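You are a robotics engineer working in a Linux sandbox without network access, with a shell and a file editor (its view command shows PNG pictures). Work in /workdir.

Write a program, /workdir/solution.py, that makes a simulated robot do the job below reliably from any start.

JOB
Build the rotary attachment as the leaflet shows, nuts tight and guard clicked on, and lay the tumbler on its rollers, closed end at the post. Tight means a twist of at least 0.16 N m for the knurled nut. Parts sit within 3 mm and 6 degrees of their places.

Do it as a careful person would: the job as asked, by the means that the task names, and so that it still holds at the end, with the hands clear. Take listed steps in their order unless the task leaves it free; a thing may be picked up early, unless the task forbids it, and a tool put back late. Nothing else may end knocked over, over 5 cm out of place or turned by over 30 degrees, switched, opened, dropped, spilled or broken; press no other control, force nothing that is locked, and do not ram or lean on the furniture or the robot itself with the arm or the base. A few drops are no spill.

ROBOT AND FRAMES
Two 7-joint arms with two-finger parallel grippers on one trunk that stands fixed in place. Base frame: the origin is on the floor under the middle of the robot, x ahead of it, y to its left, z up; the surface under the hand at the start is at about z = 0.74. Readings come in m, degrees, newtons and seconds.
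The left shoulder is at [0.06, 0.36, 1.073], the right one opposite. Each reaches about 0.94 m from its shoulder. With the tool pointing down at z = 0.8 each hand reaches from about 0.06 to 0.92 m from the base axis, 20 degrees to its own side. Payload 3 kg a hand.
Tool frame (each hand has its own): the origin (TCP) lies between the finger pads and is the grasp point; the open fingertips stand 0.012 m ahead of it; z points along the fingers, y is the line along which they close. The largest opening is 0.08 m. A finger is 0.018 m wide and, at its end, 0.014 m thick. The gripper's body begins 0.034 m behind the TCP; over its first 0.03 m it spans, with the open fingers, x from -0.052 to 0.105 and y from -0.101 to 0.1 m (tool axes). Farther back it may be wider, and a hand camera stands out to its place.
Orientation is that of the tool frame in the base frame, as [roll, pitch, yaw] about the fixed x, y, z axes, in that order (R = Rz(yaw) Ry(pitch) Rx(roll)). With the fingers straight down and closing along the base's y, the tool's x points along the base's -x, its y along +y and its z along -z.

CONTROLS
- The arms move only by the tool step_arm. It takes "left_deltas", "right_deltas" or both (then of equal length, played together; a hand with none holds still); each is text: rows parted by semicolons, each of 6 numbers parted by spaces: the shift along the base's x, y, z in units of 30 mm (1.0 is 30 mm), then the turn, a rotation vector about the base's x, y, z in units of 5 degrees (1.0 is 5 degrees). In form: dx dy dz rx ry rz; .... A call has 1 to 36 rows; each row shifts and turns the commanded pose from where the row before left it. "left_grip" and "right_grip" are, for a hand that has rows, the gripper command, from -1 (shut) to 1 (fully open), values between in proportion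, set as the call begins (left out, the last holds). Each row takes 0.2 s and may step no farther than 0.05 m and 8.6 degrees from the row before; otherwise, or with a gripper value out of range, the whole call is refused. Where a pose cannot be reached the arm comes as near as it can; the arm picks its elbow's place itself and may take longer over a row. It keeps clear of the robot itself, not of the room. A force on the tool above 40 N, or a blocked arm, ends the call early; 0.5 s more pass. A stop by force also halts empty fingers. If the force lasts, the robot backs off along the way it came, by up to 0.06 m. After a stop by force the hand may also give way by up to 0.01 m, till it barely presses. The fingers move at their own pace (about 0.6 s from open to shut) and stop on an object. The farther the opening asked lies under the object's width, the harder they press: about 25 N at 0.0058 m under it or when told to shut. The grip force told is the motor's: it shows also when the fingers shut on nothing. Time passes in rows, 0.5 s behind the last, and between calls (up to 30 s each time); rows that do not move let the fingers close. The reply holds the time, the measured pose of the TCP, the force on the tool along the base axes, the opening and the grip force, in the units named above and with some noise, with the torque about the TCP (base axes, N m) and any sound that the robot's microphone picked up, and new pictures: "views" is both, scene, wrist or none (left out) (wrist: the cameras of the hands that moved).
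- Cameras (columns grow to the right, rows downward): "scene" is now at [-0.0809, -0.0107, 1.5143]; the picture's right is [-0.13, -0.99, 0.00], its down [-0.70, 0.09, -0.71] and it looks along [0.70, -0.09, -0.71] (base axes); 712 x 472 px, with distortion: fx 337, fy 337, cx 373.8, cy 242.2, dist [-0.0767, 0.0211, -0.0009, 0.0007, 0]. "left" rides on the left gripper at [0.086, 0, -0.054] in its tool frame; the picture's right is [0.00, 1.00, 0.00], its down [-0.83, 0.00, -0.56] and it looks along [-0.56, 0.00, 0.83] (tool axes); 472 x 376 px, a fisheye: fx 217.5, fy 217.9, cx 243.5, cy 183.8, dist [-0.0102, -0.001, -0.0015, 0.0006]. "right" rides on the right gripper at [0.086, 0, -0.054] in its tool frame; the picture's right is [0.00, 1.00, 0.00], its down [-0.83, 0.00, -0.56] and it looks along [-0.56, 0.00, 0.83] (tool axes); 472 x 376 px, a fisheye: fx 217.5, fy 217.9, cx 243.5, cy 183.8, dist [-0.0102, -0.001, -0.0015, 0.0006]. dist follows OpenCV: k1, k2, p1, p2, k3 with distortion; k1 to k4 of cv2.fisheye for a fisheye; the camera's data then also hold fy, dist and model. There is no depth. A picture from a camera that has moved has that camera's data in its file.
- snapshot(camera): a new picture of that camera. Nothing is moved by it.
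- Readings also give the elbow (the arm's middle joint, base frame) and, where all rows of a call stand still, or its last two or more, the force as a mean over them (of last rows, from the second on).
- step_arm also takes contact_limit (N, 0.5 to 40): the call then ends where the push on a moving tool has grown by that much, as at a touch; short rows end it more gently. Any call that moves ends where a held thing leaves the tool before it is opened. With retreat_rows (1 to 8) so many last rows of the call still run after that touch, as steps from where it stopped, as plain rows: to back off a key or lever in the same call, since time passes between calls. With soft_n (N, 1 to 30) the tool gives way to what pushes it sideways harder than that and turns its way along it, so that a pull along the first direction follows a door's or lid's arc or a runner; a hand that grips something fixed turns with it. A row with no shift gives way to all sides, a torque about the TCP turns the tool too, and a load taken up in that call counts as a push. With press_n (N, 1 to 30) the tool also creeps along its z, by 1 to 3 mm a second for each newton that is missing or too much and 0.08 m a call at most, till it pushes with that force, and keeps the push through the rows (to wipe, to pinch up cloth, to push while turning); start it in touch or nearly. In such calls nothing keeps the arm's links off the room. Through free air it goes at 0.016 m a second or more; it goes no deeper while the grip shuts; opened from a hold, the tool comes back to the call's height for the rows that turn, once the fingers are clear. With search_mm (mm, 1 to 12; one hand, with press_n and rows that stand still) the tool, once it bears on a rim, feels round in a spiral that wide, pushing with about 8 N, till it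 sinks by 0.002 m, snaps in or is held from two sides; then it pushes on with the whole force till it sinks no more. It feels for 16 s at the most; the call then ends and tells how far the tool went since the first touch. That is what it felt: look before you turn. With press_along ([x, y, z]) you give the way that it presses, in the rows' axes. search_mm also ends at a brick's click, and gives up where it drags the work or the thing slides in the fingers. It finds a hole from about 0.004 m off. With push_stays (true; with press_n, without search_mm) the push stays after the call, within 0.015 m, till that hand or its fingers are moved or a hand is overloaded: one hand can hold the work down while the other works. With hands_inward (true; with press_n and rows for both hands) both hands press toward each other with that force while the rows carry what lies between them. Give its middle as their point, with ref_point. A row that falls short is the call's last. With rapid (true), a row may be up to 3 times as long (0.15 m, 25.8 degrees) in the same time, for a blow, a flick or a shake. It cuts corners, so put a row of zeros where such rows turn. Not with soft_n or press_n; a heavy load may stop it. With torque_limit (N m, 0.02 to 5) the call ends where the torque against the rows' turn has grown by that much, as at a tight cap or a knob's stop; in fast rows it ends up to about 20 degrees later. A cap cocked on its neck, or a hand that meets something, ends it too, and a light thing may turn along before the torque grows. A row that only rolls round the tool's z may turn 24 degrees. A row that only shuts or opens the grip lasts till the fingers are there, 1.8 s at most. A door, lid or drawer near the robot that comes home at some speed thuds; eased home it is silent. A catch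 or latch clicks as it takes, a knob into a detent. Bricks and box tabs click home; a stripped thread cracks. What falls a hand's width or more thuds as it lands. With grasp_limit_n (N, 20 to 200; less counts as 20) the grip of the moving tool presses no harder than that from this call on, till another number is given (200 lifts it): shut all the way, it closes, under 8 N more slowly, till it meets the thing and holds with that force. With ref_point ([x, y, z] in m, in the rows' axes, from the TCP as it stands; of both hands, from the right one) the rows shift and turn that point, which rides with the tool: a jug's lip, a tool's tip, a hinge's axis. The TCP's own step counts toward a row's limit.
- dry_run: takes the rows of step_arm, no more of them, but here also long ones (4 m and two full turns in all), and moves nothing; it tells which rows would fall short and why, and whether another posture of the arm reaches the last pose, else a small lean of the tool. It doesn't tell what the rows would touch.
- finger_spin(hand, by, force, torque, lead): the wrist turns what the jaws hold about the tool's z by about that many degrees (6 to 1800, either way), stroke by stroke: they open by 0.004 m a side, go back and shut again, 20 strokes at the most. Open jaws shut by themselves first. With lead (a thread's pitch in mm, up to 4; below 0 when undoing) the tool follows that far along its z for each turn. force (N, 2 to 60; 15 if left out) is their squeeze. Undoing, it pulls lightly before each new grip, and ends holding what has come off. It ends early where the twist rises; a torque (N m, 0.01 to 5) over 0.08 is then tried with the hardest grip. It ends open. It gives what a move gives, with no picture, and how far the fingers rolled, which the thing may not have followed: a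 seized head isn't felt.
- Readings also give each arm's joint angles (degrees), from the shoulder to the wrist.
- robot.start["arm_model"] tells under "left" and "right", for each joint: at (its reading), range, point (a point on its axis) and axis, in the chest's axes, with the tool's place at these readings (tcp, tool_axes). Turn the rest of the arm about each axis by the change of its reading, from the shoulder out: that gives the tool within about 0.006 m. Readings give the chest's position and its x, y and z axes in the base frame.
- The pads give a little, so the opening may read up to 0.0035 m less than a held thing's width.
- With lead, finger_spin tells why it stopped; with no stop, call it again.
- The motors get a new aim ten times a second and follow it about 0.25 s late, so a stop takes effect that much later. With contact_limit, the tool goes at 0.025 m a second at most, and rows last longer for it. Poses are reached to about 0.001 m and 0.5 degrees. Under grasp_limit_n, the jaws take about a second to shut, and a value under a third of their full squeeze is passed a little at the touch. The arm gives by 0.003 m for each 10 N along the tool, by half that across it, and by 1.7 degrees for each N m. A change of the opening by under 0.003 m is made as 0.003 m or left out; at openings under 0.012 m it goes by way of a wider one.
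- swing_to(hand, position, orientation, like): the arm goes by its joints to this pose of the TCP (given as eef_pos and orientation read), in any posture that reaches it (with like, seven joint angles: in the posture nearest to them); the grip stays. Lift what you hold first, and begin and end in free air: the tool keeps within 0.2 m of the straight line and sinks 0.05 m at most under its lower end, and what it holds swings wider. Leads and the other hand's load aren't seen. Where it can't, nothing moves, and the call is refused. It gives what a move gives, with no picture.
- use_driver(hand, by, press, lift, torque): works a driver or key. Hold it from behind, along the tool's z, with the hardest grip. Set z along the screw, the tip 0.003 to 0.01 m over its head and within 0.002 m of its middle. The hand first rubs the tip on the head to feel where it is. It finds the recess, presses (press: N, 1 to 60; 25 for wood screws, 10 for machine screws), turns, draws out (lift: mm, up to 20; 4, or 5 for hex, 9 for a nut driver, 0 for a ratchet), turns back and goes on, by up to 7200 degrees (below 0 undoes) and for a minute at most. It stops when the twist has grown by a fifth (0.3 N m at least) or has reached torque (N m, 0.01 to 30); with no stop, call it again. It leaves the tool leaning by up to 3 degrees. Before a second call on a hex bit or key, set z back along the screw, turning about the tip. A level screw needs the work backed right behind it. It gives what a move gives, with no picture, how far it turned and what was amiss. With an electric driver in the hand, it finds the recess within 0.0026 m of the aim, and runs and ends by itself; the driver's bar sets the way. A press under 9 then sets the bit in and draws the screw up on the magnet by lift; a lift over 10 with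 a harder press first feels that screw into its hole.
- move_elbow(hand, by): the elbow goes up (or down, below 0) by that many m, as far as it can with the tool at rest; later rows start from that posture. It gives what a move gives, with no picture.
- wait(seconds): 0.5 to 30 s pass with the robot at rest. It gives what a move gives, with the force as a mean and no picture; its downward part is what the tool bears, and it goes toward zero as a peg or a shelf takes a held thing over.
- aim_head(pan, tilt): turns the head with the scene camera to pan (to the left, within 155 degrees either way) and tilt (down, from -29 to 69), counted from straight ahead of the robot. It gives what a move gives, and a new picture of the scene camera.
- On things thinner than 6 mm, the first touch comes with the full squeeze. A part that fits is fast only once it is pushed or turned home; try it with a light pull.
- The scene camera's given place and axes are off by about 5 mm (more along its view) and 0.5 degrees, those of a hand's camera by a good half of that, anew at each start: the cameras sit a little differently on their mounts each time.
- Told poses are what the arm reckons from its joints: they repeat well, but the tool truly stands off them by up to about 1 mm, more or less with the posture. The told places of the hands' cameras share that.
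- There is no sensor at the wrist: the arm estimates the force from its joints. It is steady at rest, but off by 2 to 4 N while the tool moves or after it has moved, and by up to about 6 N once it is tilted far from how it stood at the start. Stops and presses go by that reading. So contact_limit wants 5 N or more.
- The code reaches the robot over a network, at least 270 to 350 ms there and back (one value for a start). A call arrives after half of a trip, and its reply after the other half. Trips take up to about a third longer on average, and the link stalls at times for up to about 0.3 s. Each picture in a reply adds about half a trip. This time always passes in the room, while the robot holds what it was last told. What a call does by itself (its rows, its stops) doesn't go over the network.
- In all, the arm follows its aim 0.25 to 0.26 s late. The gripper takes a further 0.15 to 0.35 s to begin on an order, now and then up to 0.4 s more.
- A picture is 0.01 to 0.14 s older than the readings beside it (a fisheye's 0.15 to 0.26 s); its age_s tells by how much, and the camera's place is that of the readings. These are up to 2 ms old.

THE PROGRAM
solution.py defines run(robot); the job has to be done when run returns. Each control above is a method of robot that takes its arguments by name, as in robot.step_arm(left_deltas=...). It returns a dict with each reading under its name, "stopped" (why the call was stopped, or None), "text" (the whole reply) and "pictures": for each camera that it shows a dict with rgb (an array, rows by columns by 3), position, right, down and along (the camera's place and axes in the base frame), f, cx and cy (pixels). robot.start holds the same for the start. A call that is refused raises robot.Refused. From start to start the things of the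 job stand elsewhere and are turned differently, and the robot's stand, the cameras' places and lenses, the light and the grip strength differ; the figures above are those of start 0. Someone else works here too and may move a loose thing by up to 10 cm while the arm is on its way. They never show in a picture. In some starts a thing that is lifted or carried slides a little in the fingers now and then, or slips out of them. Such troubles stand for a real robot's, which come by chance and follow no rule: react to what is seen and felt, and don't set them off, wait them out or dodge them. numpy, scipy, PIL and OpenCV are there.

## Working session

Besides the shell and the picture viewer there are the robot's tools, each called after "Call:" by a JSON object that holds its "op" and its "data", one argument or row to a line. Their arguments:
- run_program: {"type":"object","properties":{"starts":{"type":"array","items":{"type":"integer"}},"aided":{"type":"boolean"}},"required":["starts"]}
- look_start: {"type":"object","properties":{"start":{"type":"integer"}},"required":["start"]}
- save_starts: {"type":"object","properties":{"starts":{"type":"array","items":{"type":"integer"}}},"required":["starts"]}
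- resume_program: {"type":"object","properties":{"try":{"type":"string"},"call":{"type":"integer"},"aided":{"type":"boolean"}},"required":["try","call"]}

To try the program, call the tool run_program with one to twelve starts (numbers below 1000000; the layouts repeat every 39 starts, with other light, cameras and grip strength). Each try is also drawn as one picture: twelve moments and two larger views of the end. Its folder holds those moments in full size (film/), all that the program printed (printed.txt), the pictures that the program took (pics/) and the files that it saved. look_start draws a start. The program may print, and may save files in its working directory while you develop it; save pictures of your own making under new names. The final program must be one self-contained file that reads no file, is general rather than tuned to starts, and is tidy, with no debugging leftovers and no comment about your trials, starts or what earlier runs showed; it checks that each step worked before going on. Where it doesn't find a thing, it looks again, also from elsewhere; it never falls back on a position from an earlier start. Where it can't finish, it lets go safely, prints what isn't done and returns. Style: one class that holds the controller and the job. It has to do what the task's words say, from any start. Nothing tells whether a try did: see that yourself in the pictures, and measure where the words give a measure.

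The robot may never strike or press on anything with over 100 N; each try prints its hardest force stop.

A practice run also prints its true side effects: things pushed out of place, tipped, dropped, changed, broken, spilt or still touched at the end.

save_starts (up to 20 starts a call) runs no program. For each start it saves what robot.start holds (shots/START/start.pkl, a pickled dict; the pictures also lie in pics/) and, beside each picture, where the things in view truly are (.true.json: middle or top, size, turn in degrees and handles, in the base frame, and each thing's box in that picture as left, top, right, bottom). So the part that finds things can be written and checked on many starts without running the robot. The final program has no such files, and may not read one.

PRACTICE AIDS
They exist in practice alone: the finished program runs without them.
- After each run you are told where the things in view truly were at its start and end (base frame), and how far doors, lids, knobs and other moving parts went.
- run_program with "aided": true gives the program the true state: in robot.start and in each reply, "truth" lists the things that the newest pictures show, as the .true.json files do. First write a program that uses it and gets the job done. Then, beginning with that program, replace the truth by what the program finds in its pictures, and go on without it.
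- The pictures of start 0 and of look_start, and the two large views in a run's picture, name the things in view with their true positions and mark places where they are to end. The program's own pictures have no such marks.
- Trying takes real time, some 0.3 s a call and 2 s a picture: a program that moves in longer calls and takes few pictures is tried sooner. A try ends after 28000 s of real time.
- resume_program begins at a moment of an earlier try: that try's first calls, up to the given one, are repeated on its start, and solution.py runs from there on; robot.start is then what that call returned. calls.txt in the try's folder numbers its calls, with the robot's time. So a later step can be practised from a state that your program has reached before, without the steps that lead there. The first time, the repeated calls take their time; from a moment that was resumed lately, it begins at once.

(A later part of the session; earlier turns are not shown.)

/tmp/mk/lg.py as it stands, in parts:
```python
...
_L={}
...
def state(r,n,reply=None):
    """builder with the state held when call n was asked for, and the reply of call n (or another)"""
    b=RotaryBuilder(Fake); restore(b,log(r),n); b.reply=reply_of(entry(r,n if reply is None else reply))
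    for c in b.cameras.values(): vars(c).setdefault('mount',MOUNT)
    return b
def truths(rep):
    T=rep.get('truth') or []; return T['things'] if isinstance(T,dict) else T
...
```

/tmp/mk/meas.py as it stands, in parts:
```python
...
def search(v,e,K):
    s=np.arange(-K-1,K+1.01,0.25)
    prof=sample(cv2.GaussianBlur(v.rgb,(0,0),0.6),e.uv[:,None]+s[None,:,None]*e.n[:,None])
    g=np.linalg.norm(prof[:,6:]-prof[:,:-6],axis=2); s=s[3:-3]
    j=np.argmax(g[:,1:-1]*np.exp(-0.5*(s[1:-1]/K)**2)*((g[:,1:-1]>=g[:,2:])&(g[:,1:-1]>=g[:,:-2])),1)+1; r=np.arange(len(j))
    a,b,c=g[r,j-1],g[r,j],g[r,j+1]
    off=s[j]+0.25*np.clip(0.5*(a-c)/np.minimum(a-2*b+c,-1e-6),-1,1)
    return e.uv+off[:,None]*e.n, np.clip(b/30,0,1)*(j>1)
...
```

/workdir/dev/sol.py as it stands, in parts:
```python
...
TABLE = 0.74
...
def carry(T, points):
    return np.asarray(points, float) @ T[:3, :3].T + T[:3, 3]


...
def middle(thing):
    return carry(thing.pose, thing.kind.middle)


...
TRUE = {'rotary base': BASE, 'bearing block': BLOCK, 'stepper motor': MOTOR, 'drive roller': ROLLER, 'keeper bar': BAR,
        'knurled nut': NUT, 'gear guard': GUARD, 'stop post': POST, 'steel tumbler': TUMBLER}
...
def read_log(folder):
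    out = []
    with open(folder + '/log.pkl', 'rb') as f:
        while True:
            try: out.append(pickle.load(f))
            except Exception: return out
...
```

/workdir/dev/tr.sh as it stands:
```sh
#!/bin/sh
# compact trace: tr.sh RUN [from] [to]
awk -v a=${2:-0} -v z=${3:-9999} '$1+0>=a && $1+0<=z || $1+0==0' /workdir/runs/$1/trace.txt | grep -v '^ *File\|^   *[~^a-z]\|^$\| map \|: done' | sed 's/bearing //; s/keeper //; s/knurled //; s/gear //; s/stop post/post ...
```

```bash
cd /workdir/dev; cat lg.py | head -60; python lg.py 030_start227 88 95 | cut -c1-330; grep -n "slipped\|STOP" ../runs/030_start2*/trace.txt | grep STOP | cut -c1-120
```

```text
from off import *

def folder(r): return r if r.startswith('/') else '/workdir/runs/'+r
_L={}
def log(r):
    if r not in _L: _L[r]=read_log(folder(r))
    return _L[r]
def entry(r,n): return [e for e in log(r) if e['n']==n][0]
def state(r,n,reply=None):
    """builder with the state held when call n was asked for, and the reply of call n (or another)"""
    b=RotaryBuilder(Fake); restore(b,log(r),n); b.reply=reply_of(entry(r,n if reply is None else reply))
    for c in b.cameras.values(): vars(c).setdefault('mount',MOUNT)
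    return b
def truths(rep):
    T=rep.get('truth') or []; return T['things'] if isinstance(T,dict) else T
def show(r,a,z):
    for e in log(r):
        if a<=e['n']<=z:
            k=e['kw']; p=e['reply']; h='left' if 'left_deltas' in k or k.get('camera')=='left' else 'right'
            rows=k.get(h+'_deltas','').split(';'); o={x:(round(y,2) if isinstance(y,float) else y) for x,y in k.items() if 'deltas' not in x}
            d=np.sum([[float(v) for v in w.split()] for w in rows if w]or[[0]*6],0)*np.array([30,30,30,5,5,5])
            print(e['n'],'%.1f'%p['clock'],h[0],'>'.join(e['stack'].split('>')[-3:]),len(rows),np.round(d,1),o,'->',np.round(np.array(p[h+'_eef_pos'])*1000,1),'F',p[h+'_contact_force'],'w%.1f'%(p[h+'_width']*1000),(p.get('stopped') or '')[:70],p.get('sound') or '')
def pics(r,ns,scale=2,crop=None,cols=3,kinds=None):
    ims=[]
    for n in ns:
        b=state(r,n+1 if n+1<=log(r)[-1]['n'] else n,n)
        for h in b.reply['pictures']:
            if h not in HANDS: continue
            v=b.view(h); v.rgb=b.reply['pictures'][h]['rgb']; v.name='%d %s'%(n,h)
            ts=sorted(b.things,key=lambda t:(t is not b.held, np.linalg.norm(middle(t)-v.tool[:3,3])))
            ims.append(draw(v,ts,scale,crop))
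    tile(ims,cols=cols)
if __name__=='__main__':
    if sys.argv[2]=='p': pics(sys.argv[1],[int(v) for v in sys.argv[3].split(',')],*map(eval,sys.argv[4:]))
    else: show(sys.argv[1],int(sys.argv[2]),int(sys.argv[3]))
88 344.9 l look_around>look_at>travel 18 [  0.1 -20.7  -0.1  -0.1   0.   90. ] {'left_grip': 1.0, 'views': 'wrist'} -> [652.2  29.5 852.7] F [-0.6, 0.2, 1.2] w79.6  
89 380.7 l take>take>travel 24 [ 248.9  288.2  -33.4   37.4  -21.  -114.5] {'left_grip': -0.21, 'views': 'wrist'} -> [901.  318.6 819.5] F [0.8, 1.9, 1.0] w31.2  
90 382.2 l take>take>home_in 2 [  7.7   1.8 -17.4   0.    0.    0.8] {} -> [908.4 319.8 802.6] F [0.0, 1.1, 2.3] w31.2  
91 384.9 l take>take>move 8 [ 17.    4.6 -30.5   0.    0.    0. ] {'contact_limit': 9} -> [925.5 324.4 772. ] F [0.4, 0.5, 1.6] w31.2  
92 386.3 l take>take>grip 1 [0. 0. 0. 0. 0. 0.] {'left_grip': -1.0} -> [926.  324.6 773.4] F [0.3, 1.1, 4.1] w16.0  
93 389.0 l shift>put_away>travel 24 [-304.3 -132.6   16.7    8.1   31.3  -42.6] {} -> [918.7 320.9 811.8] F [-0.3, 1.2, 1.4] w0.0 stopped in row 4 (left hand): the held thing left the tool; the comman 
94 390.7 l recover>let_go>grip 1 [0. 0. 0. 0. 0. 0.] {'left_grip': -0.84} -> [918.6 320.8 811.3] F [-0.1, 1.0, 1.1] w6.1  
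95 392.7 l recover>let_go 6 [-26.2  -6.9  47.9   0.    0.    0. ] {'views': 'wrist'} -> [892.  313.5 859.7] F [0.4, 1.2, 1.6] w6.1  
../runs/030_start220/trace.txt:109: 172  516.5 STOP stopped in row 2 (left hand): the torque grew by the amount asked; t
../runs/030_start220/trace.txt:112: 180  531.8 STOP stopped in row 2 (left hand): the torque grew by the amount asked; t
../runs/030_start220/trace.txt:145: 292  818.2 STOP stopped in row 2 (right hand): the torque grew by the amount asked; 
../runs/030_start220/trace.txt:148: 301  836.1 STOP stopped in row 2 (right hand): the torque grew by the amount asked; 
../runs/030_start221/trace.txt:104: 168  479.2 STOP stopped in row 2 (left hand): the torque grew by the amount asked; t
../runs/030_start221/trace.txt:107: 176  494.6 STOP stopped in row 3 (left hand): the torque grew by the amount asked; t
../runs/030_start221/trace.txt:134: 259  716.1 STOP stopped in row 2 (right hand): the torque grew by the amount asked; 
../runs/030_start221/trace.txt:137: 268  734.2 STOP stopped in row 2 (right hand): the torque grew by the amount asked; 
../runs/030_start222/trace.txt:127: 254  713.1 STOP stopped in row 6 (left hand): the torque grew by the amount asked; t
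../runs/030_start222/trace.txt:130: 263  731.3 STOP stopped in row 3 (left hand): the torque grew by the amount asked; t
../runs/030_start222/trace.txt:151: 330  895.1 STOP stopped in row 2 (right hand): the torque grew by the amount asked; 
../runs/030_start222/trace.txt:154: 339  911.1 STOP stopped in row 3 (right hand): the torque grew by the amount asked; 
../runs/030_start223/trace.txt:107: 182  560.9 STOP stopped in row 2 (left hand): the torque grew by the amount asked; t
../runs/030_start223/trace.txt:110: 191  577.5 STOP stopped in row 2 (left hand): the torque grew by the amount asked; t
../runs/030_start223/trace.txt:140: 293  834.6 STOP stopped in row 2 (right hand): the torque grew by the amount asked; 
../runs/030_start223/trace.txt:143: 301  851.7 STOP stopped in row 2 (right hand): the torque grew by the amount asked; 
../runs/030_start224/trace.txt:118: 206  603.9 STOP stopped in row 2 (left hand): the torque grew by the amount asked; t
../runs/030_start224/trace.txt:121: 214  618.8 STOP stopped in row 2 (left hand): the torque grew by the amount asked; t
../runs/030_start224/trace.txt:142: 280  785.5 STOP stopped in row 2 (right hand): the torque grew by the amount asked; 
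../runs/030_start224/trace.txt:145: 288  800.7 STOP stopped in row 2 (right hand): the torque grew by the amount asked; 
../runs/030_start225/trace.txt:106: 176  488.0 STOP stopped in row 4 (left hand): the torque grew by the amount asked; t
../runs/030_start225/trace.txt:109: 184  504.2 STOP stopped in row 2 (left hand): the torque grew by the amount asked; t
../runs/030_start225/trace.txt:143: 302  743.7 STOP stopped in row 2 (left hand): the torque grew by the amount asked; t
../runs/030_start225/trace.txt:146: 311  761.2 STOP stopped in row 2 (left hand): the torque grew by the amount asked; t
../runs/030_start226/trace.txt:108: 179  499.4 STOP stopped in row 3 (left hand): the torque grew by the amount asked; t
../runs/030_start226/trace.txt:111: 188  516.0 STOP stopped in row 4 (left hand): the torque grew by the amount asked; t
../runs/030_start226/trace.txt:132: 253  682.2 STOP stopped in row 2 (right hand): the torque grew by the amount asked; 
../runs/030_start226/trace.txt:135: 261  697.0 STOP stopped in row 2 (right hand): the torque grew by the amount asked; 
../runs/030_start227/trace.txt:20:  14   60.0 STOP stopped in row 12 (left hand): the held thing left the tool; the comm
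../runs/030_start227/trace.txt:66:  93  386.3 STOP stopped in row 4 (left hand): the held thing left the tool; the comma
../runs/030_start228/trace.txt:111: 181  543.1 STOP stopped in row 2 (left hand): the torque grew by the amount asked; t
../runs/030_start228/trace.txt:114: 189  558.8 STOP stopped in row 3 (left hand): the torque grew by the amount asked; t
../runs/030_start228/trace.txt:135: 251  714.8 STOP stopped in row 3 (left hand): the torque grew by the amount asked; t
../runs/030_start228/trace.txt:138: 261  732.5 STOP stopped in row 4 (left hand): the torque grew by the amount asked; t
../runs/030_start229/trace.txt:59:  93  324.2 STOP stopped in row 32 (left hand): the held thing left the tool; the comm
../runs/030_start229/trace.txt:111: 181  676.9 STOP stopped in row 10 (left hand): the held thing left the tool; the com
../runs/030_start229/trace.txt:125: 203  768.1 STOP stopped in row 12 (left hand): the held thing left the tool; the com
../runs/030_start229/trace.txt:213: 431 1341.5 STOP stopped in row 2 (left hand): the torque grew by the amount asked; t
../runs/030_start229/trace.txt:217: 443 1366.2 STOP stopped in row 2 (left hand): the torque grew by the amount asked; t
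../runs/030_start229/trace.txt:268: 635 1798.5 STOP stopped in row 3 (right hand): the torque grew by the amount asked; 
../runs/030_start229/trace.txt:272: 649 1825.0 STOP stopped in row 4 (right hand): the torque grew by the amount asked; 
../runs/030_start230/trace.txt:89: 131  390.6 STOP stopped in row 5 (left hand): the held thing left the tool; the comma
../runs/030_start230/trace.txt:129: 225  652.1 STOP stopped in row 2 (left hand): the torque grew by the amount asked; t
../runs/030_start230/trace.txt:132: 233  668.0 STOP stopped in row 2 (left hand): the torque grew by the amount asked; t
../runs/030_start230/trace.txt:164: 341  897.8 STOP stopped in row 2 (right hand): the torque grew by the amount asked; 
../runs/030_start230/trace.txt:167: 351  915.6 STOP stopped in row 2 (right hand): the torque grew by the amount asked; 
../runs/030_start230/trace.txt:194: 393 1034.2 STOP stopped in row 4 (left hand): the held thing left the tool; the comm
../runs/030_start231/trace.txt:114: 194  558.0 STOP stopped in row 2 (right hand): the torque grew by the amount asked; 
../runs/030_start231/trace.txt:117: 204  576.0 STOP stopped in row 2 (right hand): the torque grew by the amount asked; 
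../runs/030_start231/trace.txt:144: 290  829.9 STOP stopped in row 3 (right hand): the torque grew by the amount asked; 
../runs/030_start231/trace.txt:147: 299  845.6 STOP stopped in row 4 (right hand): the torque grew by the amount asked; 
../runs/030_start231/trace.txt:165: 330  925.5 STOP stopped in row 4 (right hand): the held thing left the tool; the com
```

```bash
cd /workdir; sed -n 94,260p parts/e_job.py
```

```text
    def grip(self, hand, opening, rows=1):
        self.play(hand, [self.aims[hand]] * rows, opening)

    def home_in(self, hand, *poses):
        """Moves slowly through some poses nearby."""
        stops = [self.aims[hand], *poses]
        if not self.play(hand, [pose for a, b in zip(stops, stops[1:]) for pose in blend(hand, a, b, 0.02)]):
            raise RuntimeError(f'the {hand} hand was stopped: {self.reply["stopped"]}')

    def others(self, *excepted):
        return [thing for thing in self.things if all(thing is not other for other in excepted)]

    def ground(self, *without):
        return terrain(self.others(self.held, *without), self.strangers)

    def path_to(self, hand, goal, opening):
        """Rows that lead up, over everything on the way, and down to a pose.

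        A load is carried gently and low, so that a fall does little harm, yet high enough for it to fall clear of the fingers.
        """
        start, load = self.aims[hand], self.held
        if np.linalg.norm(goal[:2, 3] - start[:2, 3]) < 6 * MM and np.linalg.norm(rotvec(goal[:3, :3] @ start[:3, :3].T)) < 0.1:
            return blend(hand, start, goal)
        track, ground = np.array([start] + blend(hand, start, goal, 0.024 if load else 0.012)), self.ground()
        tips, body = hand_points(round(opening / MM))
        points = np.vstack([tips, body] + ([carry(load.in_hand, load.kind.skin)] if load else []))
        room = np.minimum(headroom(ground.clear, spread_over(track, points)) - 15 * MM,
                          headroom(ground.far, posture(hand, track)[0]) - WRIST_RADIUS)
        if load:
            tall = np.ptp(spread_over(track @ load.in_hand, load.kind.skin)[..., 2], axis=1)
            needs = track[:, 2, 3] - np.minimum(room, lowest(track, opening) - TABLE - tall - 5 * MM)
            needs[[0, -1]] = np.maximum(needs[[0, -1]], track[[0, -1], 2, 3])
            rows = list(map(lifted, track, arch(needs)))
            return blend(hand, start, rows[0], 0.03) + rows[1:] + blend(hand, rows[-1], goal, 0.03)
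        level = (track[:, 2, 3] - room).max() if room.min() < 0 else 0
        corners = [start, *(lifted(pose, level) for pose in (start, goal) if pose[2, 3] < level), goal]
        return [pose for a, b in zip(corners, corners[1:]) for pose in blend(hand, a, b)]

    def travel(self, hand, goal, opening=None, look=False):
        """Takes a hand to a pose, after the other one has made way."""
        if self.working not in (None, hand):
            self.park(self.working)
        self.working = hand
        if not self.held and abs(self.reply[f'{hand}_joint angles'][0]) > 100:
            self.untwist(hand)
        path = self.path_to(hand, goal, max(self.opening(hand), opening or 0))
        if not self.play(hand, path, opening, look):
            raise RuntimeError(f'the {hand} hand was stopped on its way: {self.reply["stopped"]}')
        if np.linalg.norm(self.tool(hand)[:3, 3] - goal[:3, 3]) > 0.01:
            raise RuntimeError(f'the {hand} hand did not get to its place')
        if self.raise_elbow(hand):
            self.play(hand, [goal], look=look)

    def raise_elbow(self, hand):
        """Brings the elbow back up if it has swung aside, as it does bit by bit when the wrist turns. Tells whether it had."""
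        if abs(self.reply[f'{hand}_joint angles'][2]) < 24:
            return False
        try:
            self.reply = self.robot.move_elbow(hand=hand, by=0.3)
        except self.robot.Refused:
            return False
        return True

    def untwist(self, hand):
        """Turns the shoulder back if it has come round the wrong way, which cuts the reach."""
        side = 0.3 * HANDS[hand]
        self.play(hand, self.path_to(hand, frame((0.67, side, 1.05), pointing(0, 0)), self.opening(hand)))
        with contextlib.suppress(self.robot.Refused):
            self.reply = self.robot.swing_to(hand=hand, position=[0.5, side, 1.05], orientation=[180, 0, 180], like=EASY_POSTURE)
            self.aims[hand] = self.tool(hand)

    def rise(self):
        """Takes the working hand straight up, above anything that may stand about unseen."""
        hand = self.working
        if hand and self.aims[hand][2, 3] < TABLE + 0.15:
            self.travel(hand, lifted(self.aims[hand], TABLE + 0.16))

    def park(self, hand):
        self.working = hand
        self.travel(hand, frame((0.42, 0.45 * HANDS[hand], 1.0), pointing(0, 0)))
        self.working = None

    # Looking

    def view(self, hand):
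        """The newest picture of a hand's camera."""
        if hand not in (self.reply.get('pictures') or {}):
            self.reply = {**self.reply, **self.robot.snapshot(camera=hand)}
        picture, tool = self.reply['pictures'][hand], self.tool(hand)
        return view_of(picture, self.cameras.setdefault(hand, camera_of(picture, tool)), tool, self.opening(hand))

    def look_at(self, hand, point, yaw, distance=0.28):
        """A view of a point, from as near to the asked side as the arm allows; None if it allows none."""
        tools, costs = [], []
        for turn, lean, away in itertools.product(range(-90, 91, 15), (-15, 0, 15), (1, 1.2, 1.5)):
            R = pointing(yaw + turn, lean)
            tools.append(frame(point - R @ (CAMERA_ON_TOOL[0] + away * distance * CAMERA_ON_TOOL[1]), R))
            costs.append(abs(turn) / 25 + 6 * (away - 1))
        tools = np.array(tools)
        tools[:, 2, 3] = np.maximum(tools[:, 2, 3], TABLE + (0.09 if self.strangers is not None else 0.17))
        costs = costs + rate(hand, np.array([shifted(tool, -0.025 * Z) for tool in tools]), 0.08, self.ground())
        if not np.isfinite(costs.min()):
            return None
        self.travel(hand, tools[costs.argmin()], None if self.held else 0.08, look=True)
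        return self.view(hand)

    def recognise(self, thing, views):
        """Fits a loose thing to views, in its look-alike poses too. Tells whether they show it; if not, it keeps its pose."""
        others = self.others(thing)
        fits = [thing_of(thing.kind, thing.pose @ twin) for twin in [np.eye(4)] + thing.kind.twins * (not thing.sure)]
        for guess in fits:
            locate(guess, views, others, NEAR_SPANS)
        best = clearest(guess for guess in fits if guess is fits[0] or outdoes(views, guess, fits[0], others))
        distance, turn = mismatch(thing.kind, thing.pose, best.pose)
        shown = best.quality > CONVINCING * (0.7 if distance < 3 * MM and turn < 5 else 1)
        thing.pose, thing.quality = best.pose if shown else thing.pose, best.quality
        return shown

    def confirm(self, thing, views=None):
        """Brings a loose thing's pose up to date; it is sought anew if it is gone. Tells whether the given views were enough."""
        if views and self.recognise(thing, views):
            return True
        if not ((views := self.look_around(thing)) and self.recognise(thing, views)):
            self.note(f'the {thing.kind.name} is not where it was; looking for it')
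            self.things, strangers = self.others(thing), self.strangers
            self.strangers = relief_of([thing], strangers)
            found = self.hunt(thing.kind, middle(thing))
            self.strangers = cleared(strangers, found)
        return False

    def believable(self, thing, views):
        """Whether a find is well inside two of the views, and not inside some known thing."""
        seen = sum(sample(open_field(view), project(view, middle(thing))) > 0.5 for view in views)
        rivals = [other for other in self.things if other.kind.seats and thing.kind.seats]
        return thing.quality > CONVINCING and seen > 1 and not any(overlap(thing, other) for other in rivals)

    def identify(self, kind, guesses, views, thorough):
        """The thing that the best of some rough guesses leads to in the views."""
        tried = [thing_of(kind, guess) for guess in guesses]
        for thing in tried:
            locate(thing, views, self.things, (10, 6, 4), thorough)
            if thing.quality > 0.6 * CONVINCING:
                locate(thing, views, self.things, (4, 2.5, 1.5), thorough)
        return clearest(tried)

    def seek(self, kind, views, wanted, area=AREA, thorough=False):
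        """Up to so many things of a kind that these views show and that are not known yet, best first."""
        def either_way(guess):
            symmetric = abs(guess[2, 2]) > 0.9 and len(kind.turns) > 1
            return [guess] + [turned(guess, rot(Z, 180), carry(guess, kind.core))] * (not symmetric)

        def keep(thing, up, doubt):
            thing.quality, thing.up = thing.quality - doubt, up
            if self.believable(thing, views) and all(other.quality < thing.quality for other in found if overlap(thing, other)):
                found[:] = [other for other in found if not overlap(thing, other)] + [thing]

        def enough(things):
            return sum(thing.quality > CERTAIN for thing in things) >= wanted

        found = []
        for up in kind.rests:
            for rank, guess in enumerate(itertools.islice(scan(kind, up, views, self.things, area, self.table_top), wanted + 4)):
                best = self.identify(kind, either_way(guess), views, thorough)
                if kind is MOTOR and rank < 3 and best.quality < CERTAIN:
                    yaws = [rot(Z, yaw) for yaw in range(0, 360, 12)]
                    guess = best_coloured(kind, guess, views, self.things, yaws, lattice(32, 32, 0))[0]
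```

```bash
cd /workdir/dev; cat s1.py; cat > s2.py <<'E'
from lg import *
import glob
for r in sorted(sum([glob.glob(f'/workdir/runs/{a}_start*') for a in sys.argv[1:]],[])):
    if 'left the tool' not in open(r+'/trace.txt').read(): continue
    L=read_log(r); lg_=sys.modules['lg']; lg_._L.clear(); lg_._L[r]=L
    for i,e in enumerate(L):
        if 'left the tool' in (e['reply'].get('stopped') or ''):
            b=state(r,e['n']); h=b.working; t=b.held
            if t is None: continue
            tool=b.tool(h); p=carry(tool@t.in_hand,t.kind.middle); low=carry(tool@t.in_hand,t.kind.skin)[:,2].min()
            before=[]
            for f in L[:i]:
                for u in truths(f['reply']):
                    if TRUE.get(u['name']) is t.kind: before.append(u)
            known=[middle(o) for o in b.things if o.kind is t.kind and o is not t]
            q=None
            for f in L[i+2:i+40]:
                c=[u for u in truths(f['reply']) if TRUE.get(u['name']) is t.kind and all(np.linalg.norm(k-u['centre'])>0.012 for k in known)]
                if c: q=min(c,key=lambda u:np.linalg.norm(p-u['centre'])); break
            rows=np.array([[float(v) for v in w.split()] for w in e['kw'][h+'_deltas'].split(';')]); import re
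            k=int(re.search(r'row (\d+)',e['reply']['stopped']).group(1))
            z=tool[:3,2]
            print(r[-3:],e['n'],'%-8s'%t.kind.name.split()[-1],'row%2d'%k,'at',np.round(p*1000).astype(int),'h%3.0f'%((low-TABLE)*1000),'toolz',np.round(z[:2],2),'v',np.round(rows[max(0,k-2),:3]*30).astype(int),'->',None if q is None else (np.round((q['centre']-p)[:2]*1000).astype(int),q['centre'][2],q['tilt']))
E
python s2.py 022 026 027 028 030 2>&1 | cut -c1-170
```

```text
from lg import *
import sol,io
for r in sys.argv[1:]:
    L=log(r); ns=[int(l.split()[0]) for l in open(folder(r)+'/trace.txt') if 'slipped out' in l]
    for n in ns:
        while not sol._U(io.BytesIO(entry(r,n-1)['state'])).load()['held'] is None and entry(r,n-1)['reply'][('left' if 'left_deltas' in entry(r,n-1)['kw'] else 'right')+'_width']<.006: n-=1
        e=entry(r,n); S=sol._U(io.BytesIO(e['state'])).load(); t=S['held']; k=e['kw']; h='left' if 'left_deltas' in k else 'right'; p=e['reply']
        g=max(x['n'] for x in L if x['n']<n and x['stack'].endswith('take>grip')); pg=entry(r,g)['reply']
        rows=np.array([[float(v) for v in w.split()] for w in k[h+'_deltas'].split(';')]); m=re.search(r'row (\d+)',p['stopped'] or ''); i=int(m.group(1)) if m else -1
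        G=inverse(t.in_hand)
        print(r[4:],n,t.kind.name.split()[-1],'grip@%d F%.0f w%.1f'%(g,pg[h+'_gripper_force'],pg[h+'_width']*1e3),'tcp in thing',np.round(G[:3,3]*1e3),'along',G[:3,2].round(1),'| row %d/%d'%(i,len(rows)),'dt %.1f'%(p['clock']-pg['clock']),'from',np.round(np.array(pg[h+'_eef_pos'])*1e3),'at',np.round(np.array(p[h+'_eef_pos'])*1e3),p.get('heard'),(p['stopped'] or '')[30:60])
120 50 tumbler  row 6 at [ 858 -223  838] h 41 toolz [0.21 0.13] v [  6 -16   0] -> (array([-7, 31]), 0.796, 0)
120 184 bar      row 4 at [646 159 839] h 94 toolz [-0.5 -0. ] v [ 0  0 21] -> (array([13, 46]), 0.748, 90)
120 207 bar      row 9 at [669 109 781] h 35 toolz [-0.01  0.02] v [6 8 0] -> (array([-13, -19]), 0.758, 0)
123 371 guard    row 5 at [638 -57 842] h 75 toolz [-0.  0.] v [1 1 0] -> (array([23, 45]), 0.753, 87)
123 627 guard    row 6 at [738  40 863] h105 toolz [0.5  0.21] v [0 0 0] -> (array([-10, -16]), 0.753, 88)
125 60 block    row 5 at [909 370 847] h 89 toolz [ 0.44 -0.25] v [ 0  0 15] -> (array([-28, -33]), 0.748, 90)
132 89 motor    row 4 at [754 306 848] h 85 toolz [0.35 0.17] v [ 0  0 22] -> (array([-6, -5]), 0.763, 0)
133 337 guard    row 5 at [ 643 -126  883] h116 toolz [0. 0.] v [ 0  0 18] -> (array([-416,  -81]), 0.009, 90)
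144 38 tumbler  row 5 at [ 789 -212  883] h 87 toolz [0.18 0.18] v [-2  4  0] -> (array([ 5, -8]), 0.796, 0)
144 59 tumbler  row 5 at [ 791 -212  884] h 87 toolz [0.18 0.19] v [-2  4  0] -> (array([ 78, -36]), 0.768, 90)
144 185 bar      row11 at [ 769 -103  834] h 88 toolz [-0.    0.01] v [ 20 -31   0] -> (array([-23,  39]), 0.777, 51)
154 108 post     row 4 at [692 -26 839] h 52 toolz [0.01 0.  ] v [-2 -8  0] -> (array([ 3, 16]), 0.793, 0)
154 132 post     row10 at [ 646 -240  839] h 52 toolz [0.09 0.09] v [ -8 -37   0] -> (array([-5, 18]), 0.747, 90)
174 25 block    row10 at [614 149 797] h 39 toolz [ 0.02 -0.08] v [  8 -13  10] -> (array([-19,  43]), 0.757, 0)
174 123 motor    row 6 at [683 137 792] h 29 toolz [-0.  0.] v [ 3 -7  0] -> (array([-6, 20]), 0.763, 0)
177 14 block    row 4 at [635 291 786] h 28 toolz [-0.04  0.12] v [ 2 -1  0] -> (array([-5,  4]), 0.757, 0)
177 43 block    row19 at [716 178 839] h 82 toolz [0.25 0.04] v [ 0  0 -7] -> (array([1, 1]), 0.771, 0)
178 299 post     row 5 at [ 617 -112  826] h 39 toolz [ 0. -0.] v [10  0  0] -> (array([-22,   2]), 0.793, 0)
179 23 block    row13 at [713  79 845] h 88 toolz [ 0.12 -0.  ] v [ 12 -14  15] -> (array([-41,  45]), 0.748, 90)
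179 399 tumbler  row18 at [697  58 876] h 88 toolz [ 0.34 -0.52] v [  4  -7 -13] -> (array([-73, -63]), 0.773, 90)
180 14 block    row 9 at [734 240 797] h 39 toolz [-0.05  0.08] v [  3 -13   1] -> (array([-8, -5]), 0.748, 90)
181 40 block    row22 at [803  51 846] h 88 toolz [0.35 0.07] v [  6 -18   0] -> (array([-14,  26]), 0.771, 0)
181 332 post     row 5 at [ 751 -158  815] h 28 toolz [0.18 0.18] v [2 8 0] -> (array([ 48, -23]), 0.755, 101)
182 37 block    row23 at [754 -10 846] h 88 toolz [0.12 0.01] v [  9 -13   0] -> (array([-14,  21]), 0.771, 0)
183 58 block    row 7 at [758 229 826] h 68 toolz [0.37 0.32] v [ -7 -12  15] -> (array([-32,  41]), 0.748, 90)
183 403 tumbler  row 5 at [804 210 874] h 78 toolz [0.79 0.  ] v [ 0  0 12] -> (array([201,  -2]), 0.768, 90)
185 14 block    row 5 at [761 222 785] h 27 toolz [-0. -0.] v [ 0 -8  0] -> (array([-2, 14]), 0.757, 0)
193 23 block    row 4 at [923 309 784] h 26 toolz [ 0.49 -0.12] v [-1 -2  0] -> (array([3, 5]), 0.757, 0)
193 191 nut      row 8 at [744  89 807] h 60 toolz [ 0.13 -0.17] v [15  4 15] -> (array([-30, -16]), 0.752, 0)
200 105 bar      row 4 at [604 202 798] h 53 toolz [-0.01 -0.  ] v [4 0 7] -> (array([-10, -31]), 0.75, 180)
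202 45 block    row16 at [761 199 846] h 89 toolz [0.49 0.1 ] v [  8 -22  15] -> (array([-11,  37]), 0.771, 0)
202 142 bar      row 7 at [712 184 832] h 87 toolz [-0.01  0.  ] v [20 -5 12] -> (array([ -7, -57]), 0.756, 90)
202 222 bar      row16 at [ 638 -148  825] h 71 toolz [ 0.59 -0.25] v [  0 -12  -1] -> (array([ 6, 11]), 0.745, 0)
202 250 bar      row18 at [ 681 -111  813] h 47 toolz [ 0.13 -0.4 ] v [4 3 5] -> (array([-8,  2]), 0.748, 90)
202 274 bar      row10 at [ 669 -101  803] h 43 toolz [ 0.05 -0.55] v [-2  1  6] -> (array([-41,  -8]), 0.745, 0)
202 513 post     row 6 at [ 759 -126  825] h 37 toolz [0.28 0.26] v [ 4 12  1] -> (array([ 39, -29]), 0.756, 101)
202 532 post     row 4 at [ 794 -155  795] h 38 toolz [ 0.16 -0.  ] v [-1  0  1] -> (array([ 6, -1]), 0.755, 101)
227 14 block    row12 at [814  91 846] h 88 toolz [ 0.13 -0.01] v [ -4 -16   0] -> (array([ 7, 23]), 0.771, 0)
227 93 block    row 4 at [924 331 798] h 37 toolz [0.47 0.14] v [-2 -1  0] -> (array([64, 10]), 0.748, 90)
229 93 block    row32 at [794  30 844] h 79 toolz [ 0.32 -0.2 ] v [ 3 -3  3] -> (array([33, 25]), 0.762, 90)
229 181 roller   row10 at [ 791 -123  801] h 45 toolz [ 0.37 -0.02] v [1 4 6] -> (array([ -9, -26]), 0.763, 90)
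229 203 roller   row12 at [ 789 -102  827] h 67 toolz [ 0.36 -0.04] v [2 5 5] -> (array([-11, -47]), 0.763, 90)
230 131 bar      row 5 at [672  94 820] h 74 toolz [ 0.13 -0.  ] v [11 -2 15] -> (array([-43,  10]), 0.758, 0)
230 393 tumbler  row 4 at [ 686 -170  874] h 78 toolz [ 0.4  -0.69] v [ 0  0 27] -> (array([ 0, -3]), 0.796, 0)
231 330 post     row 4 at [ 606 -112  824] h 37 toolz [-0.    0.01] v [3 0 0] -> (array([-11,   2]), 0.793, 0)
```

```bash
cd /workdir/dev; sh tr.sh 030_start229 | grep "take\|\* " | cut -c1-100; for s in 220 221 222 223 224 225 226 228 230 231; do echo -n "$s: "; grep " take " ../runs/030_start$s/trace.txt | awk '{printf "%s%s%s ", substr($4,1,3), ($0~/ hop /?">":($0~/ rough /?"~":"")), ($0~/ left /?"L":"R")}'; echo; done
```

```text
 11 37.7 take block left final cost 2.6 leans [15, 15] tight 0
 20 80.7 take block left final cost 1.4 leans [23, 22] tight 0
 27 98.5 * the block is held up 51 mm above its place
 30 106.7 * the block is held up 52 mm above its place
 33 114.8 * the block is held up 51 mm above its place
 36 122.9 * the block is held up 51 mm above its place
 44 141.3 * the block is held up 50 mm above its place
 47 149.4 * the block is held up 49 mm above its place
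 50 157.7 * the block is held up 49 mm above its place
 53 165.8 * the block is held up 48 mm above its place
 57 175.2 * the block does not go in
 63 189.2 take block left final cost 1.3 leans [0, 0] tight 0
 70 207.4 * the block is held up 42 mm above its place
 75 220.2 take block left hop cost 20.9 leans [10, 23] tight 0
 80 260.3 take tumbler left hop cost 17.3 leans [37, 38] tight 0
 88 311.1 take block left final cost 6.8 leans [30, 30] tight 0
 93 331.4 * the block slipped out of the fingers
 108 400.0 take block left rough cost 46.4 leans [30, 30] tight 1
 110 427.8 take block left rough cost 40.0 leans [30, 42] tight 1
 124 479.9 take block left final cost 6.9 leans [30, 30] tight 0
 133 512.5 take tumbler left hop cost 11.6 leans [15, 15] tight 0
 141 538.4 take block left final cost 5.9 leans [30, 30] tight 0
 151 567.3 * the block is held up 42 mm above its place
 156 580.5 take motor left rough cost 26.7 leans [21, 21] tight 1
 166 621.5 take motor left final cost 3.9 leans [15, 15] tight 0
 176 650.9 take roller left final cost 17.2 leans [22, 24] tight 1
 181 679.7 * the roller slipped out of the fingers
 197 737.7 take roller left final cost 17.4 leans [22, 25] tight 1
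 203 771.7 * the roller slipped out of the fingers
 226 853.2 take guard left hop cost 16.6 leans [8, 7] tight 0
 242 927.5 take roller left final cost 11.3 leans [23, 23] tight 0
 254 970.0 take roller right hop cost 12.2 leans [0, 10] tight 0
 265 998.4 take roller left final cost 3.9 leans [7, 7] tight 0
 274 1026.7 * the roller is held up 3 mm above its place
 279 1038.4 take bar left final cost 2.9 leans [22, 22] tight 0
 288 1061.6 take bar left final cost 2.8 leans [22, 22] tight 0
 297 1083.5 take nut left final cost 1.4 leans [8, 8] tight 0
 447 1374.2 take nut left final cost 2.7 leans [22, 23] tight 0
 455 1406.8 * the nut is not where it was; looking for it
 462 1432.2 take nut left final cost 3.4 leans [17, 23] tight 0
 469 1451.0 * the nut is held up 9 mm above its place
 653 1833.5 take guard left final cost 1.8 leans [0, 0] tight 0
 662 1859.5 * the guard is held up 9 mm above its place
 677 1900.5 take post left final cost 1.1 leans [15, 15] tight 0
 689 1933.1 take tumbler left final cost 6.4 leans [50, 38] tight 0
 706 1992.6 * The attachment is built and the tumbler lies on its rollers.
220: beaL beaL tum>L beaL beaL motL rolL rolR keeL keeL knuL sto>L knuL geaL stoL tumL 
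221: beaL beaL beaR beaL motL rolR rolR keeL keeL knuL tum>L knu>L knuR geaL stoL tumL 
222: beaL beaL tum>R beaR bea>L beaR mot>L motL rolR rolR keeL keeR knuL knuR geaR stoR tumL 
223: beaL beaL beaR tum>L beaL motL rolR rolR keeL keeR knuL knuR geaL stoR tumL 
224: beaL beaL tum>R bea>L beaR beaR motL rolR rolR keeL keeR knuL knuR knuR geaR stoR tumL 
225: beaL beaL beaL beaL motL rolL rolR keeL keeL knuL knuL geaL stoL tumL 
226: beaL beaL beaR beaL motL rolR rolR keeL keeR knuL knuR geaR stoR tumL 
228: beaL beaL tum>L beaL bea>L beaL motL rolL rolL keeL keeL knuL knuL geaL stoL tumL 
230: beaL beaL bea>L tum>R beaR bea>L beaR motL rolR rolR keeL keeL keeR knuL knuR geaL stoR tumL tumL 
231: beaL beaL tum>R beaR bea>L beaR motL rolR rolR keeR keeR knuR knu>R knuR geaR stoR stoR tumR 
```

```bash
cd /workdir; sed -n 455,606p parts/e_job.py
```

```text
            views += filter(None, [self.look_at(hand, self.base.pose[:3, 3], yaw, 0.33)])
            if len(views) > 1 and self.sight_base(views):
                return False
        raise RuntimeError('the base was not found')

    def sight_held(self, view):
        """Finds how the held thing sits in the fingers: as it was taken, unless the view clearly shows otherwise."""
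        thing, others = self.held, self.others(self.held)
        best = pinched(thing, thing.taken, view, others)
        for twin in thing.kind.twins * (not thing.sure):
            guess = pinched(thing, thing.taken @ twin, view, others)
            best = guess if outdoes([view], guess, best, others) else best
        thing.quality = best.quality
        if best.quality < (0.5 if thing.kind is POST else 0.8) * CONVINCING:
            raise RuntimeError(f'the {thing.kind.name} is not seen clearly in the fingers')
        thing.pose, thing.taken, thing.in_hand = best.pose, best.taken, inverse(view.tool) @ best.pose

    # Planning

    def whims(self, count=None):
        """Chance costs that grow when a step drags on, so that other ways get their turn."""
        return self.unrest * self.chance.random(count)

    def leg(self, hand, thing, ground, picks, spots, rests, **options):
        """The cheapest way for a hand to take a thing to one of some spots, given what the grasps and the spots cost."""
        grasps = grasps_of(thing.kind)
        costs, tools = grasp_costs(hand, thing.kind, spots, PUT_SPARE, ground, picks[0][0] + grasps.cost, **options)
        spot, grasp = np.unravel_index((costs + rests[:, None]).argmin(), costs.shape)
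        return Record(cost=costs[spot, grasp] + rests[spot] + 0.3 * (self.working not in (None, hand)), hand=hand, thing=thing,
                      ground=ground, grip=grasps.tool[grasp], width=grasps.width[grasp], target=spots[spot], rest=rests[spot],
                      tools=[picks[1][0, grasp], tools[spot, grasp]], stops=[], rough=False)

    def picks(self, thing, ground):
        """For each hand, the grasps on a thing as it lies."""
        noise = self.whims(len(grasps_of(thing.kind).cost))
        return {hand: grasp_costs(hand, thing.kind, [thing.pose], ground.spare, ground, noise) for hand in HANDS}

    def hop(self, thing, ground, picks, stops):
        """The cheapest leg to a stopover."""
        leg = cheapest(self.leg(hand, thing, ground, picks[hand], *stop, ease=True, tries=12) for hand in HANDS for stop in stops)
        if ground.slack and leg.cost > 12 + min((costs.min() for _, costs in stops), default=np.inf):
            leg = cheapest([leg, *self.fetches(thing, ground, stops)])
        leg.stops = stops
        return leg

    def fetches(self, thing, ground, stops):
        """Yields legs that take a thing any old how, from where no square grasp has room."""
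        for hand in HANDS:
            for (cost, tool, width), (spots, rests) in itertools.product(rough_grips(hand, thing, ground), stops):
                grip = inverse(thing.pose) @ tool
                costs, tools = holds(hand, thing.kind, spots, grip[None], np.array([width]), PUT_SPARE, ground, ease=True)
                spot = np.argmin(costs[:, 0] + rests)
                cost += costs[spot, 0] + rests[spot] + 4 + self.whims()
                yield Record(cost=cost, hand=hand, thing=thing, ground=ground, grip=grip, width=width, target=spots[spot],
                             rest=rests[spot], tools=[tool, tools[spot, 0]], rough=True)

    def route(self, thing, goal, ground, stops):
        """The first leg of the cheapest way to a goal: straight there, or by way of stopovers."""
        picks, extra = self.picks(thing, ground), np.array([turning_cost(thing.kind, thing.pose)])
        best = cheapest(self.leg(hand, thing, ground, picks[hand], [goal], extra) for hand in HANDS)
        for thorough, enough in ((False, HOP_COST + 2), (True, 22)):
            if best.cost > enough and (ground.slack or np.isfinite([costs for costs, _ in picks.values()]).any()):
                best = cheapest([best, self.hop(thing, ground, picks, stops(thorough))])
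        return best

    def grounds(self):
        """Ways to map the table without some things, ever more daring, with a cost for the risk."""
        return ((0, self.ground), (TIGHT_COST, lambda *without: tight(self.ground(*without))),
                (25, lambda *without: tight(terrain(self.others(*without), None))))

    def finals(self, kind, goal):
        """For each hand, what each grasp costs at a goal, if need be after other parts have made way."""
        grounds = [(ground(*without), risk + toll) for risk, ground in self.grounds()
                   for toll, without in ((0, ()), (10, self.loose()))]
        return {hand: np.min([grasp_costs(hand, kind, [goal], PUT_SPARE, *ground)[0][0] for ground in grounds], 0)
                for hand in HANDS}

    def hazards(self, thing):
        """A dislike of the places where a thing would fall badly: among other things, or at the rim of the desk."""
        bad = (relief_of(self.others(thing), self.strangers) > TABLE + 0.009) + 2 * ~self.desk
        layer = (12 if thing.kind.round else 3) * cv2.GaussianBlur(bad.astype(np.float32), (0, 0), 20 + 400 * thing.kind.radius)
        return lambda places: under(layer, places)

    def aside(self, thing, plan=None):
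        """A leg that takes a thing off the base and away from where work is to be done, above all that of a plan."""
        kind, hazards = thing.kind, self.hazards(thing)
        work = [middle(other) for other in self.loose() if other is not thing]
        work = np.array(work + [carry(self.base.pose, (u * MM, 0, 0)) for u in ROWS * 2 + (-113,)])
        allowed = self.desk & (relief_of([self.base]) == np.float32(TABLE))
        if plan:
            allowed &= ~in_the_way(plan, TABLE + np.ptp(kind.skin @ kind.rests[0]))

        def dislike(places):
            nearness = np.maximum(0, 1 - np.linalg.norm(places[:, None, :2] - work[:, :2], axis=2) / 0.18) ** 2
            outside = 15 * np.maximum(0, places[:, 0] - 0.78) + 40 * kind.round * np.maximum(0, 0.67 - places[:, 0])
            way = (4 if kind.round else 2) * distance_from(middle(thing))(places)
            return 12 * nearness.sum(1) + way + outside + hazards(places)

        ups = kind.rests[:1] if angle(thing.pose[2, :3], kind.rests[0]) < 30 else kind.rests
        stops = stopovers(kind, ups, self.finals(kind, self.base.pose @ kind.seats[-1]), self.ground(), allowed, dislike, most=14)
        best = cheapest(())
        for risk, ground in self.grounds()[:2] if stops else ():
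            if np.isinf(best.cost):
                best = self.hop(thing, ground(thing), self.picks(thing, ground(thing)), stops)
                best.cost += risk + HOP_COST - min(costs.min() for _, costs in stops)
        return best

    def clear_plan(self, solve, kind):
        """What solve(ground maker) plans, unless a loose part should make way first: then the leg that moves it."""
        best, spare = cheapest(()), [thing for thing in self.loose() if thing.kind is not kind]
        for risk, ground in self.grounds():
            if best.cost > risk + 4:
                best = cheapest([best, dearer(solve(ground), risk)])
            if best.cost > risk + HOP_COST + 5 and spare:
                free = solve(lambda *without: ground(*without, *spare))
                if free.cost + risk + HOP_COST + 3 < best.cost:
                    blockers = [thing for thing in spare
                                if hindered(free, ground(free.thing, *(other for other in spare if other is not thing)))]
                    for thing in blockers:
                        after = cheapest([solve(lambda *without: ground(*without, thing)), dearer(free, 8 * (len(blockers) - 1))])
                        best = cheapest([best, dearer(self.aside(thing, after), after.cost + risk + 1)])
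        return best

    def strays(self):
        """The loose things that lie on the base."""
        return [thing for thing in self.loose()
                if gap(BASE.sign, carry(inverse(self.base.pose), middle(thing)) * [1, 1, 0] + 0.01 * Z) < 0]

    def plan(self, kind, goal):
        """The next leg toward having one of the loose things of a kind at a goal. Whatever lies on the base goes first."""
        for thing in self.loose(kind) if self.setbacks in (2, 5) else ():
            self.confirm(thing)
        if not self.loose(kind):
            self.round_up(kind)
        strays = self.strays()
        for thing in strays:
            if thing.kind is not kind and self.setbacks < 4 and np.isfinite((leg := self.aside(thing)).cost):
                return leg
        things = [thing for thing in strays if thing.kind is kind and self.setbacks < 4] or self.loose(kind)

        @lru_cache(None)
        def stops(thorough):
            detour = distance_from(np.array([0.68, np.clip((middle(things[0])[1] + goal[1, 3]) / 2, -0.05, 0.15)]))
            hazards, (ups, hops) = self.hazards(things[0]), (kind.rests, 3) if thorough else (kind.rests[:1], 1)
            return stopovers(kind, ups, self.finals(kind, goal), self.ground(), self.desk,
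                             lambda places: detour(places) + 0.5 * hazards(places), hops)

        def solve(ground):
            best = cheapest(())
            for thing in sorted(things, key=lambda t: np.linalg.norm(middle(t) - goal[:3, 3])):
                if best.cost > HOP_COST + 2:
                    best = cheapest([best, self.route(thing, goal, ground(thing), stops)])
```

```bash
cd /workdir; sed -n 606,616p parts/e_job.py; grep -n "def stopovers" -A50 parts/d_plan.py; grep -n "HOP_COST\b.*=\|TIGHT_COST.*=" parts/*.py | head; cd dev; timeout 300 python mock.py 0 32 2>&1 | cut -c1-600
```

```text
                    best = cheapest([best, self.route(thing, goal, ground(thing), stops)])
            return best

        return self.clear_plan(solve, kind)

    def tow(self, thing):
        """The best way to slide a thing, under the shut fingertips, to where it can be gripped: a hand, its pose and a shift."""
        kind, ground, points = thing.kind, tight(self.ground(thing)), carry(thing.pose, thing.kind.skin)

        def buried(shift):
            return (points[:, 2] < under(ground.bare, points + shift) - 2 * MM).mean()
442:def stopovers(kind, ups, finals, ground, allowed, dislike, hops=1, most=np.inf):
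443-    """Where a thing can be set down on its way: for each side that may point up, the best spots and their costs.
444-
445-    The costs cover all that is left to do, in up to so many hops; finals tells for each hand what each
446-    grasp costs at the goal.
447-    """
448-    sides = [Record(spots=np.array(spots), rest=np.inf,
449-                    toll=HOP_COST + 3 * (up is not kind.rests[0]) + dislike(np.array(spots)[:, :3, 3]))
450-             for up in ups if (spots := free_spots(kind, up, ground, allowed, dislike))]
451-    onward, stops = finals, []
452-    for hop in range(hops):
453-        if hop:
454-            onward = {hand: np.min([(grasp_costs(hand, kind, spots, PUT_SPARE, ground, ease=True)[0] + costs[:, None]).min(0)
455-                                    for spots, costs in stops], 0) for hand in HANDS}
456-        stops = []
457-        for side in sides:
458-            extra = grasps_of(kind).cost + (0 if hop else turning_cost(kind, side.spots[0]))
459-            for risk, margins in ((0, ground), (TIGHT_COST, tight(ground))):
460-                for hand in HANDS if not risk or np.isinf(side.rest).all() else ():
461-                    costs = grasp_costs(hand, kind, side.spots, margins.spare, margins, onward[hand] + extra, tries=12)[0]
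462-                    side.rest = np.minimum(side.rest, risk + costs.min(1))
463-            costs = np.minimum(side.rest, most) + side.toll
464-            best = np.argsort(costs)[:min(np.isfinite(costs).sum(), 40 if hop < hops - 1 else 90)]
465-            stops += [(side.spots[best], costs[best])] * (len(best) > 0)
466-        if not stops:
467-            break
468-    return stops
469-
470-
471-def cheapest(plans):
472-    return min(plans, key=lambda plan: plan.cost, default=Record(cost=np.inf))
473-
474-
475-def dearer(plan, by):
476-    return Record(**{**vars(plan), 'cost': plan.cost + by})
477-
478-
479-def hindered(plan, ground):
480-    return np.isinf(rate(plan.hand, np.array(plan.tools), plan.width + plan.ground.spare / 2, ground)).any()
481-
482-
483-def in_the_way(plan, height):
484-    """A map of where something of this height would hinder the hand in a plan's poses."""
485-    tools, spoiled = np.array(plan.tools), np.zeros(MAP_SIZE, np.uint8)
486-    points = spread_over(tools, np.vstack(hand_points(round(plan.width / MM) + 10))).reshape(-1, 3)
487-    for places, room, radius in ((points, 0.015, 20), (posture(plan.hand, tools)[0].reshape(-1, 3), 0.065, 80)):
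488-        for cell in (places[places[:, 2] < height + room, 1::-1] - MAP_CORNER[::-1]) / MM:
489-            cv2.circle(spoiled, cell.astype(int).tolist(), radius, 1, -1)
490-    return spoiled > 0
491-
492-
parts/d_plan.py:10:HOP_COST, TIGHT_COST = 3.5, 7
L32 d0 s0 cpu28 calls296 t750 blL7/7(3) blL0/0(1) bl>L7/7(16) tu>R15/15(11) blR7/7(2) bl>L30/30(12) blR7/7(1) moL0/0(1) roR15/15(4) roR0/4(2) baL7/7(2) baL30/30(5) nuL7/7(1) [L0 270 z14] nuR0/0(1) [R0 270 z14] guR15/15(2) poR7/7(1) tuL52/37(6) OK
```

```bash
cd /workdir/dev; python roll1.py 030 2>&1 | tail -30; ls ../runs/030_start220 ../runs/030_start220/film | head -40
```

```text
220 l 77 grip z   4 lean 23 camside+1 roll err  1.0 base err  0.6 slid  0.1 expected -0.3 placed -0.8 end -0.2
220 r 89 grip z  29 lean 16 camside+1 roll err -0.1 base err  1.2 slid -0.3 expected  1.2 placed  0.8 end  1.3
221 r 70 grip z  28 lean 24 camside-1 roll err -0.0 base err  1.4 slid  0.4 expected  1.6 placed  1.3 end  1.3
221 r 80 grip z   9 lean 13 camside-1 roll err  0.8 base err  1.4 slid -0.4 expected  0.5 placed  0.8 end -0.2
222 r 106 grip z  10 lean 16 camside+1 roll err -2.2 base err -0.3 slid -1.6 expected  1.7 placed  2.3 end  1.5
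222 r 119 grip z   8 lean  5 camside-1 roll err  1.3 base err  1.1 slid  0.1 expected -0.1 placed -0.9 end -0.4
223 r 84 grip z   9 lean 29 camside-1 roll err -2.1 base err  0.4 slid -0.6 expected  2.4 placed  2.9 end  3.3
223 r 97 grip z  28 lean  9 camside+1 roll err -0.0 base err  1.0 slid  0.6 expected  1.3 placed  1.1 end  0.7
224 r 92 grip z  31 lean 15 camside-1 roll err -2.0 base err -0.0 slid -0.9 expected  2.1 placed  1.4 end  2.3
224 r 102 grip z  73 lean 29 camside-1 roll err -0.2 base err -0.5 slid  0.6 expected -0.3 placed -0.3 end -0.4
225 l 76 grip z   6 lean 15 camside-1 roll err  1.5 base err  0.3 slid  0.5 expected -1.4 placed -0.9 end  0.1
225 r 89 grip z   8 lean  5 camside-1 roll err  0.8 base err  1.7 slid -0.2 expected  1.0 placed  0.9 end  0.9
226 r 74 grip z   8 lean  5 camside-1 roll err  0.6 base err  1.4 slid -0.3 expected  0.7 placed  0.5 end  0.5
226 r 84 grip z   9 lean  5 camside+1 roll err -0.1 base err  1.3 slid -0.5 expected  1.5 placed  1.5 end  1.5
228 l 85 grip z -12 lean  0 camside+1 roll err -0.5 base err -0.0 slid  0.2 expected  0.5 placed  1.3 end  0.3
228 l 95 grip z -12 lean  9 camside+1 roll err -1.1 base err -0.2 slid -0.2 expected  0.7 placed  1.8 end  0.8
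229 l 250 grip z -51 lean 27 camside-1 roll err -2.2 base err -2.7 slid -0.9 expected -0.7 placed  0.3 end -0.3
229 l 272 grip z -46 lean  7 camside+1 roll err -3.7 base err -1.8 slid -2.5 expected  2.0 placed  2.7 end  1.3
230 r 108 grip z  10 lean 16 camside-1 roll err -2.9 base err -1.3 slid -1.4 expected  1.8 placed  1.9 end  2.9
230 r 121 grip z   8 lean  5 camside+1 roll err  0.8 base err  0.2 slid  0.1 expected -0.8 placed  0.1 end  1.1
231 r 97 grip z   8 lean  0 camside-1 roll err  1.5 base err  1.5 slid -0.2 expected -0.0 placed -0.5 end  0.5
231 r 107 grip z   7 lean  5 camside-1 roll err  0.9 base err  1.7 slid  0.5 expected  0.8 placed -0.3 end -0.3
[-0.36  0.39  0.75  0.81  0.84] [1.5  1.16 1.02 1.12 1.03]
../runs/030_start220:
calls.txt
film
film.png
log.pkl
pics
printed.txt
solution.py
trace.txt

../runs/030_start220/film:
00_0s.png
01_58s.png
02_82s.png
03_136s.png
04_177s.png
05_255s.png
06_320s.png
07_443s.png
08_550s.png
09_758s.png
10_885s.png
11_989s.png
```

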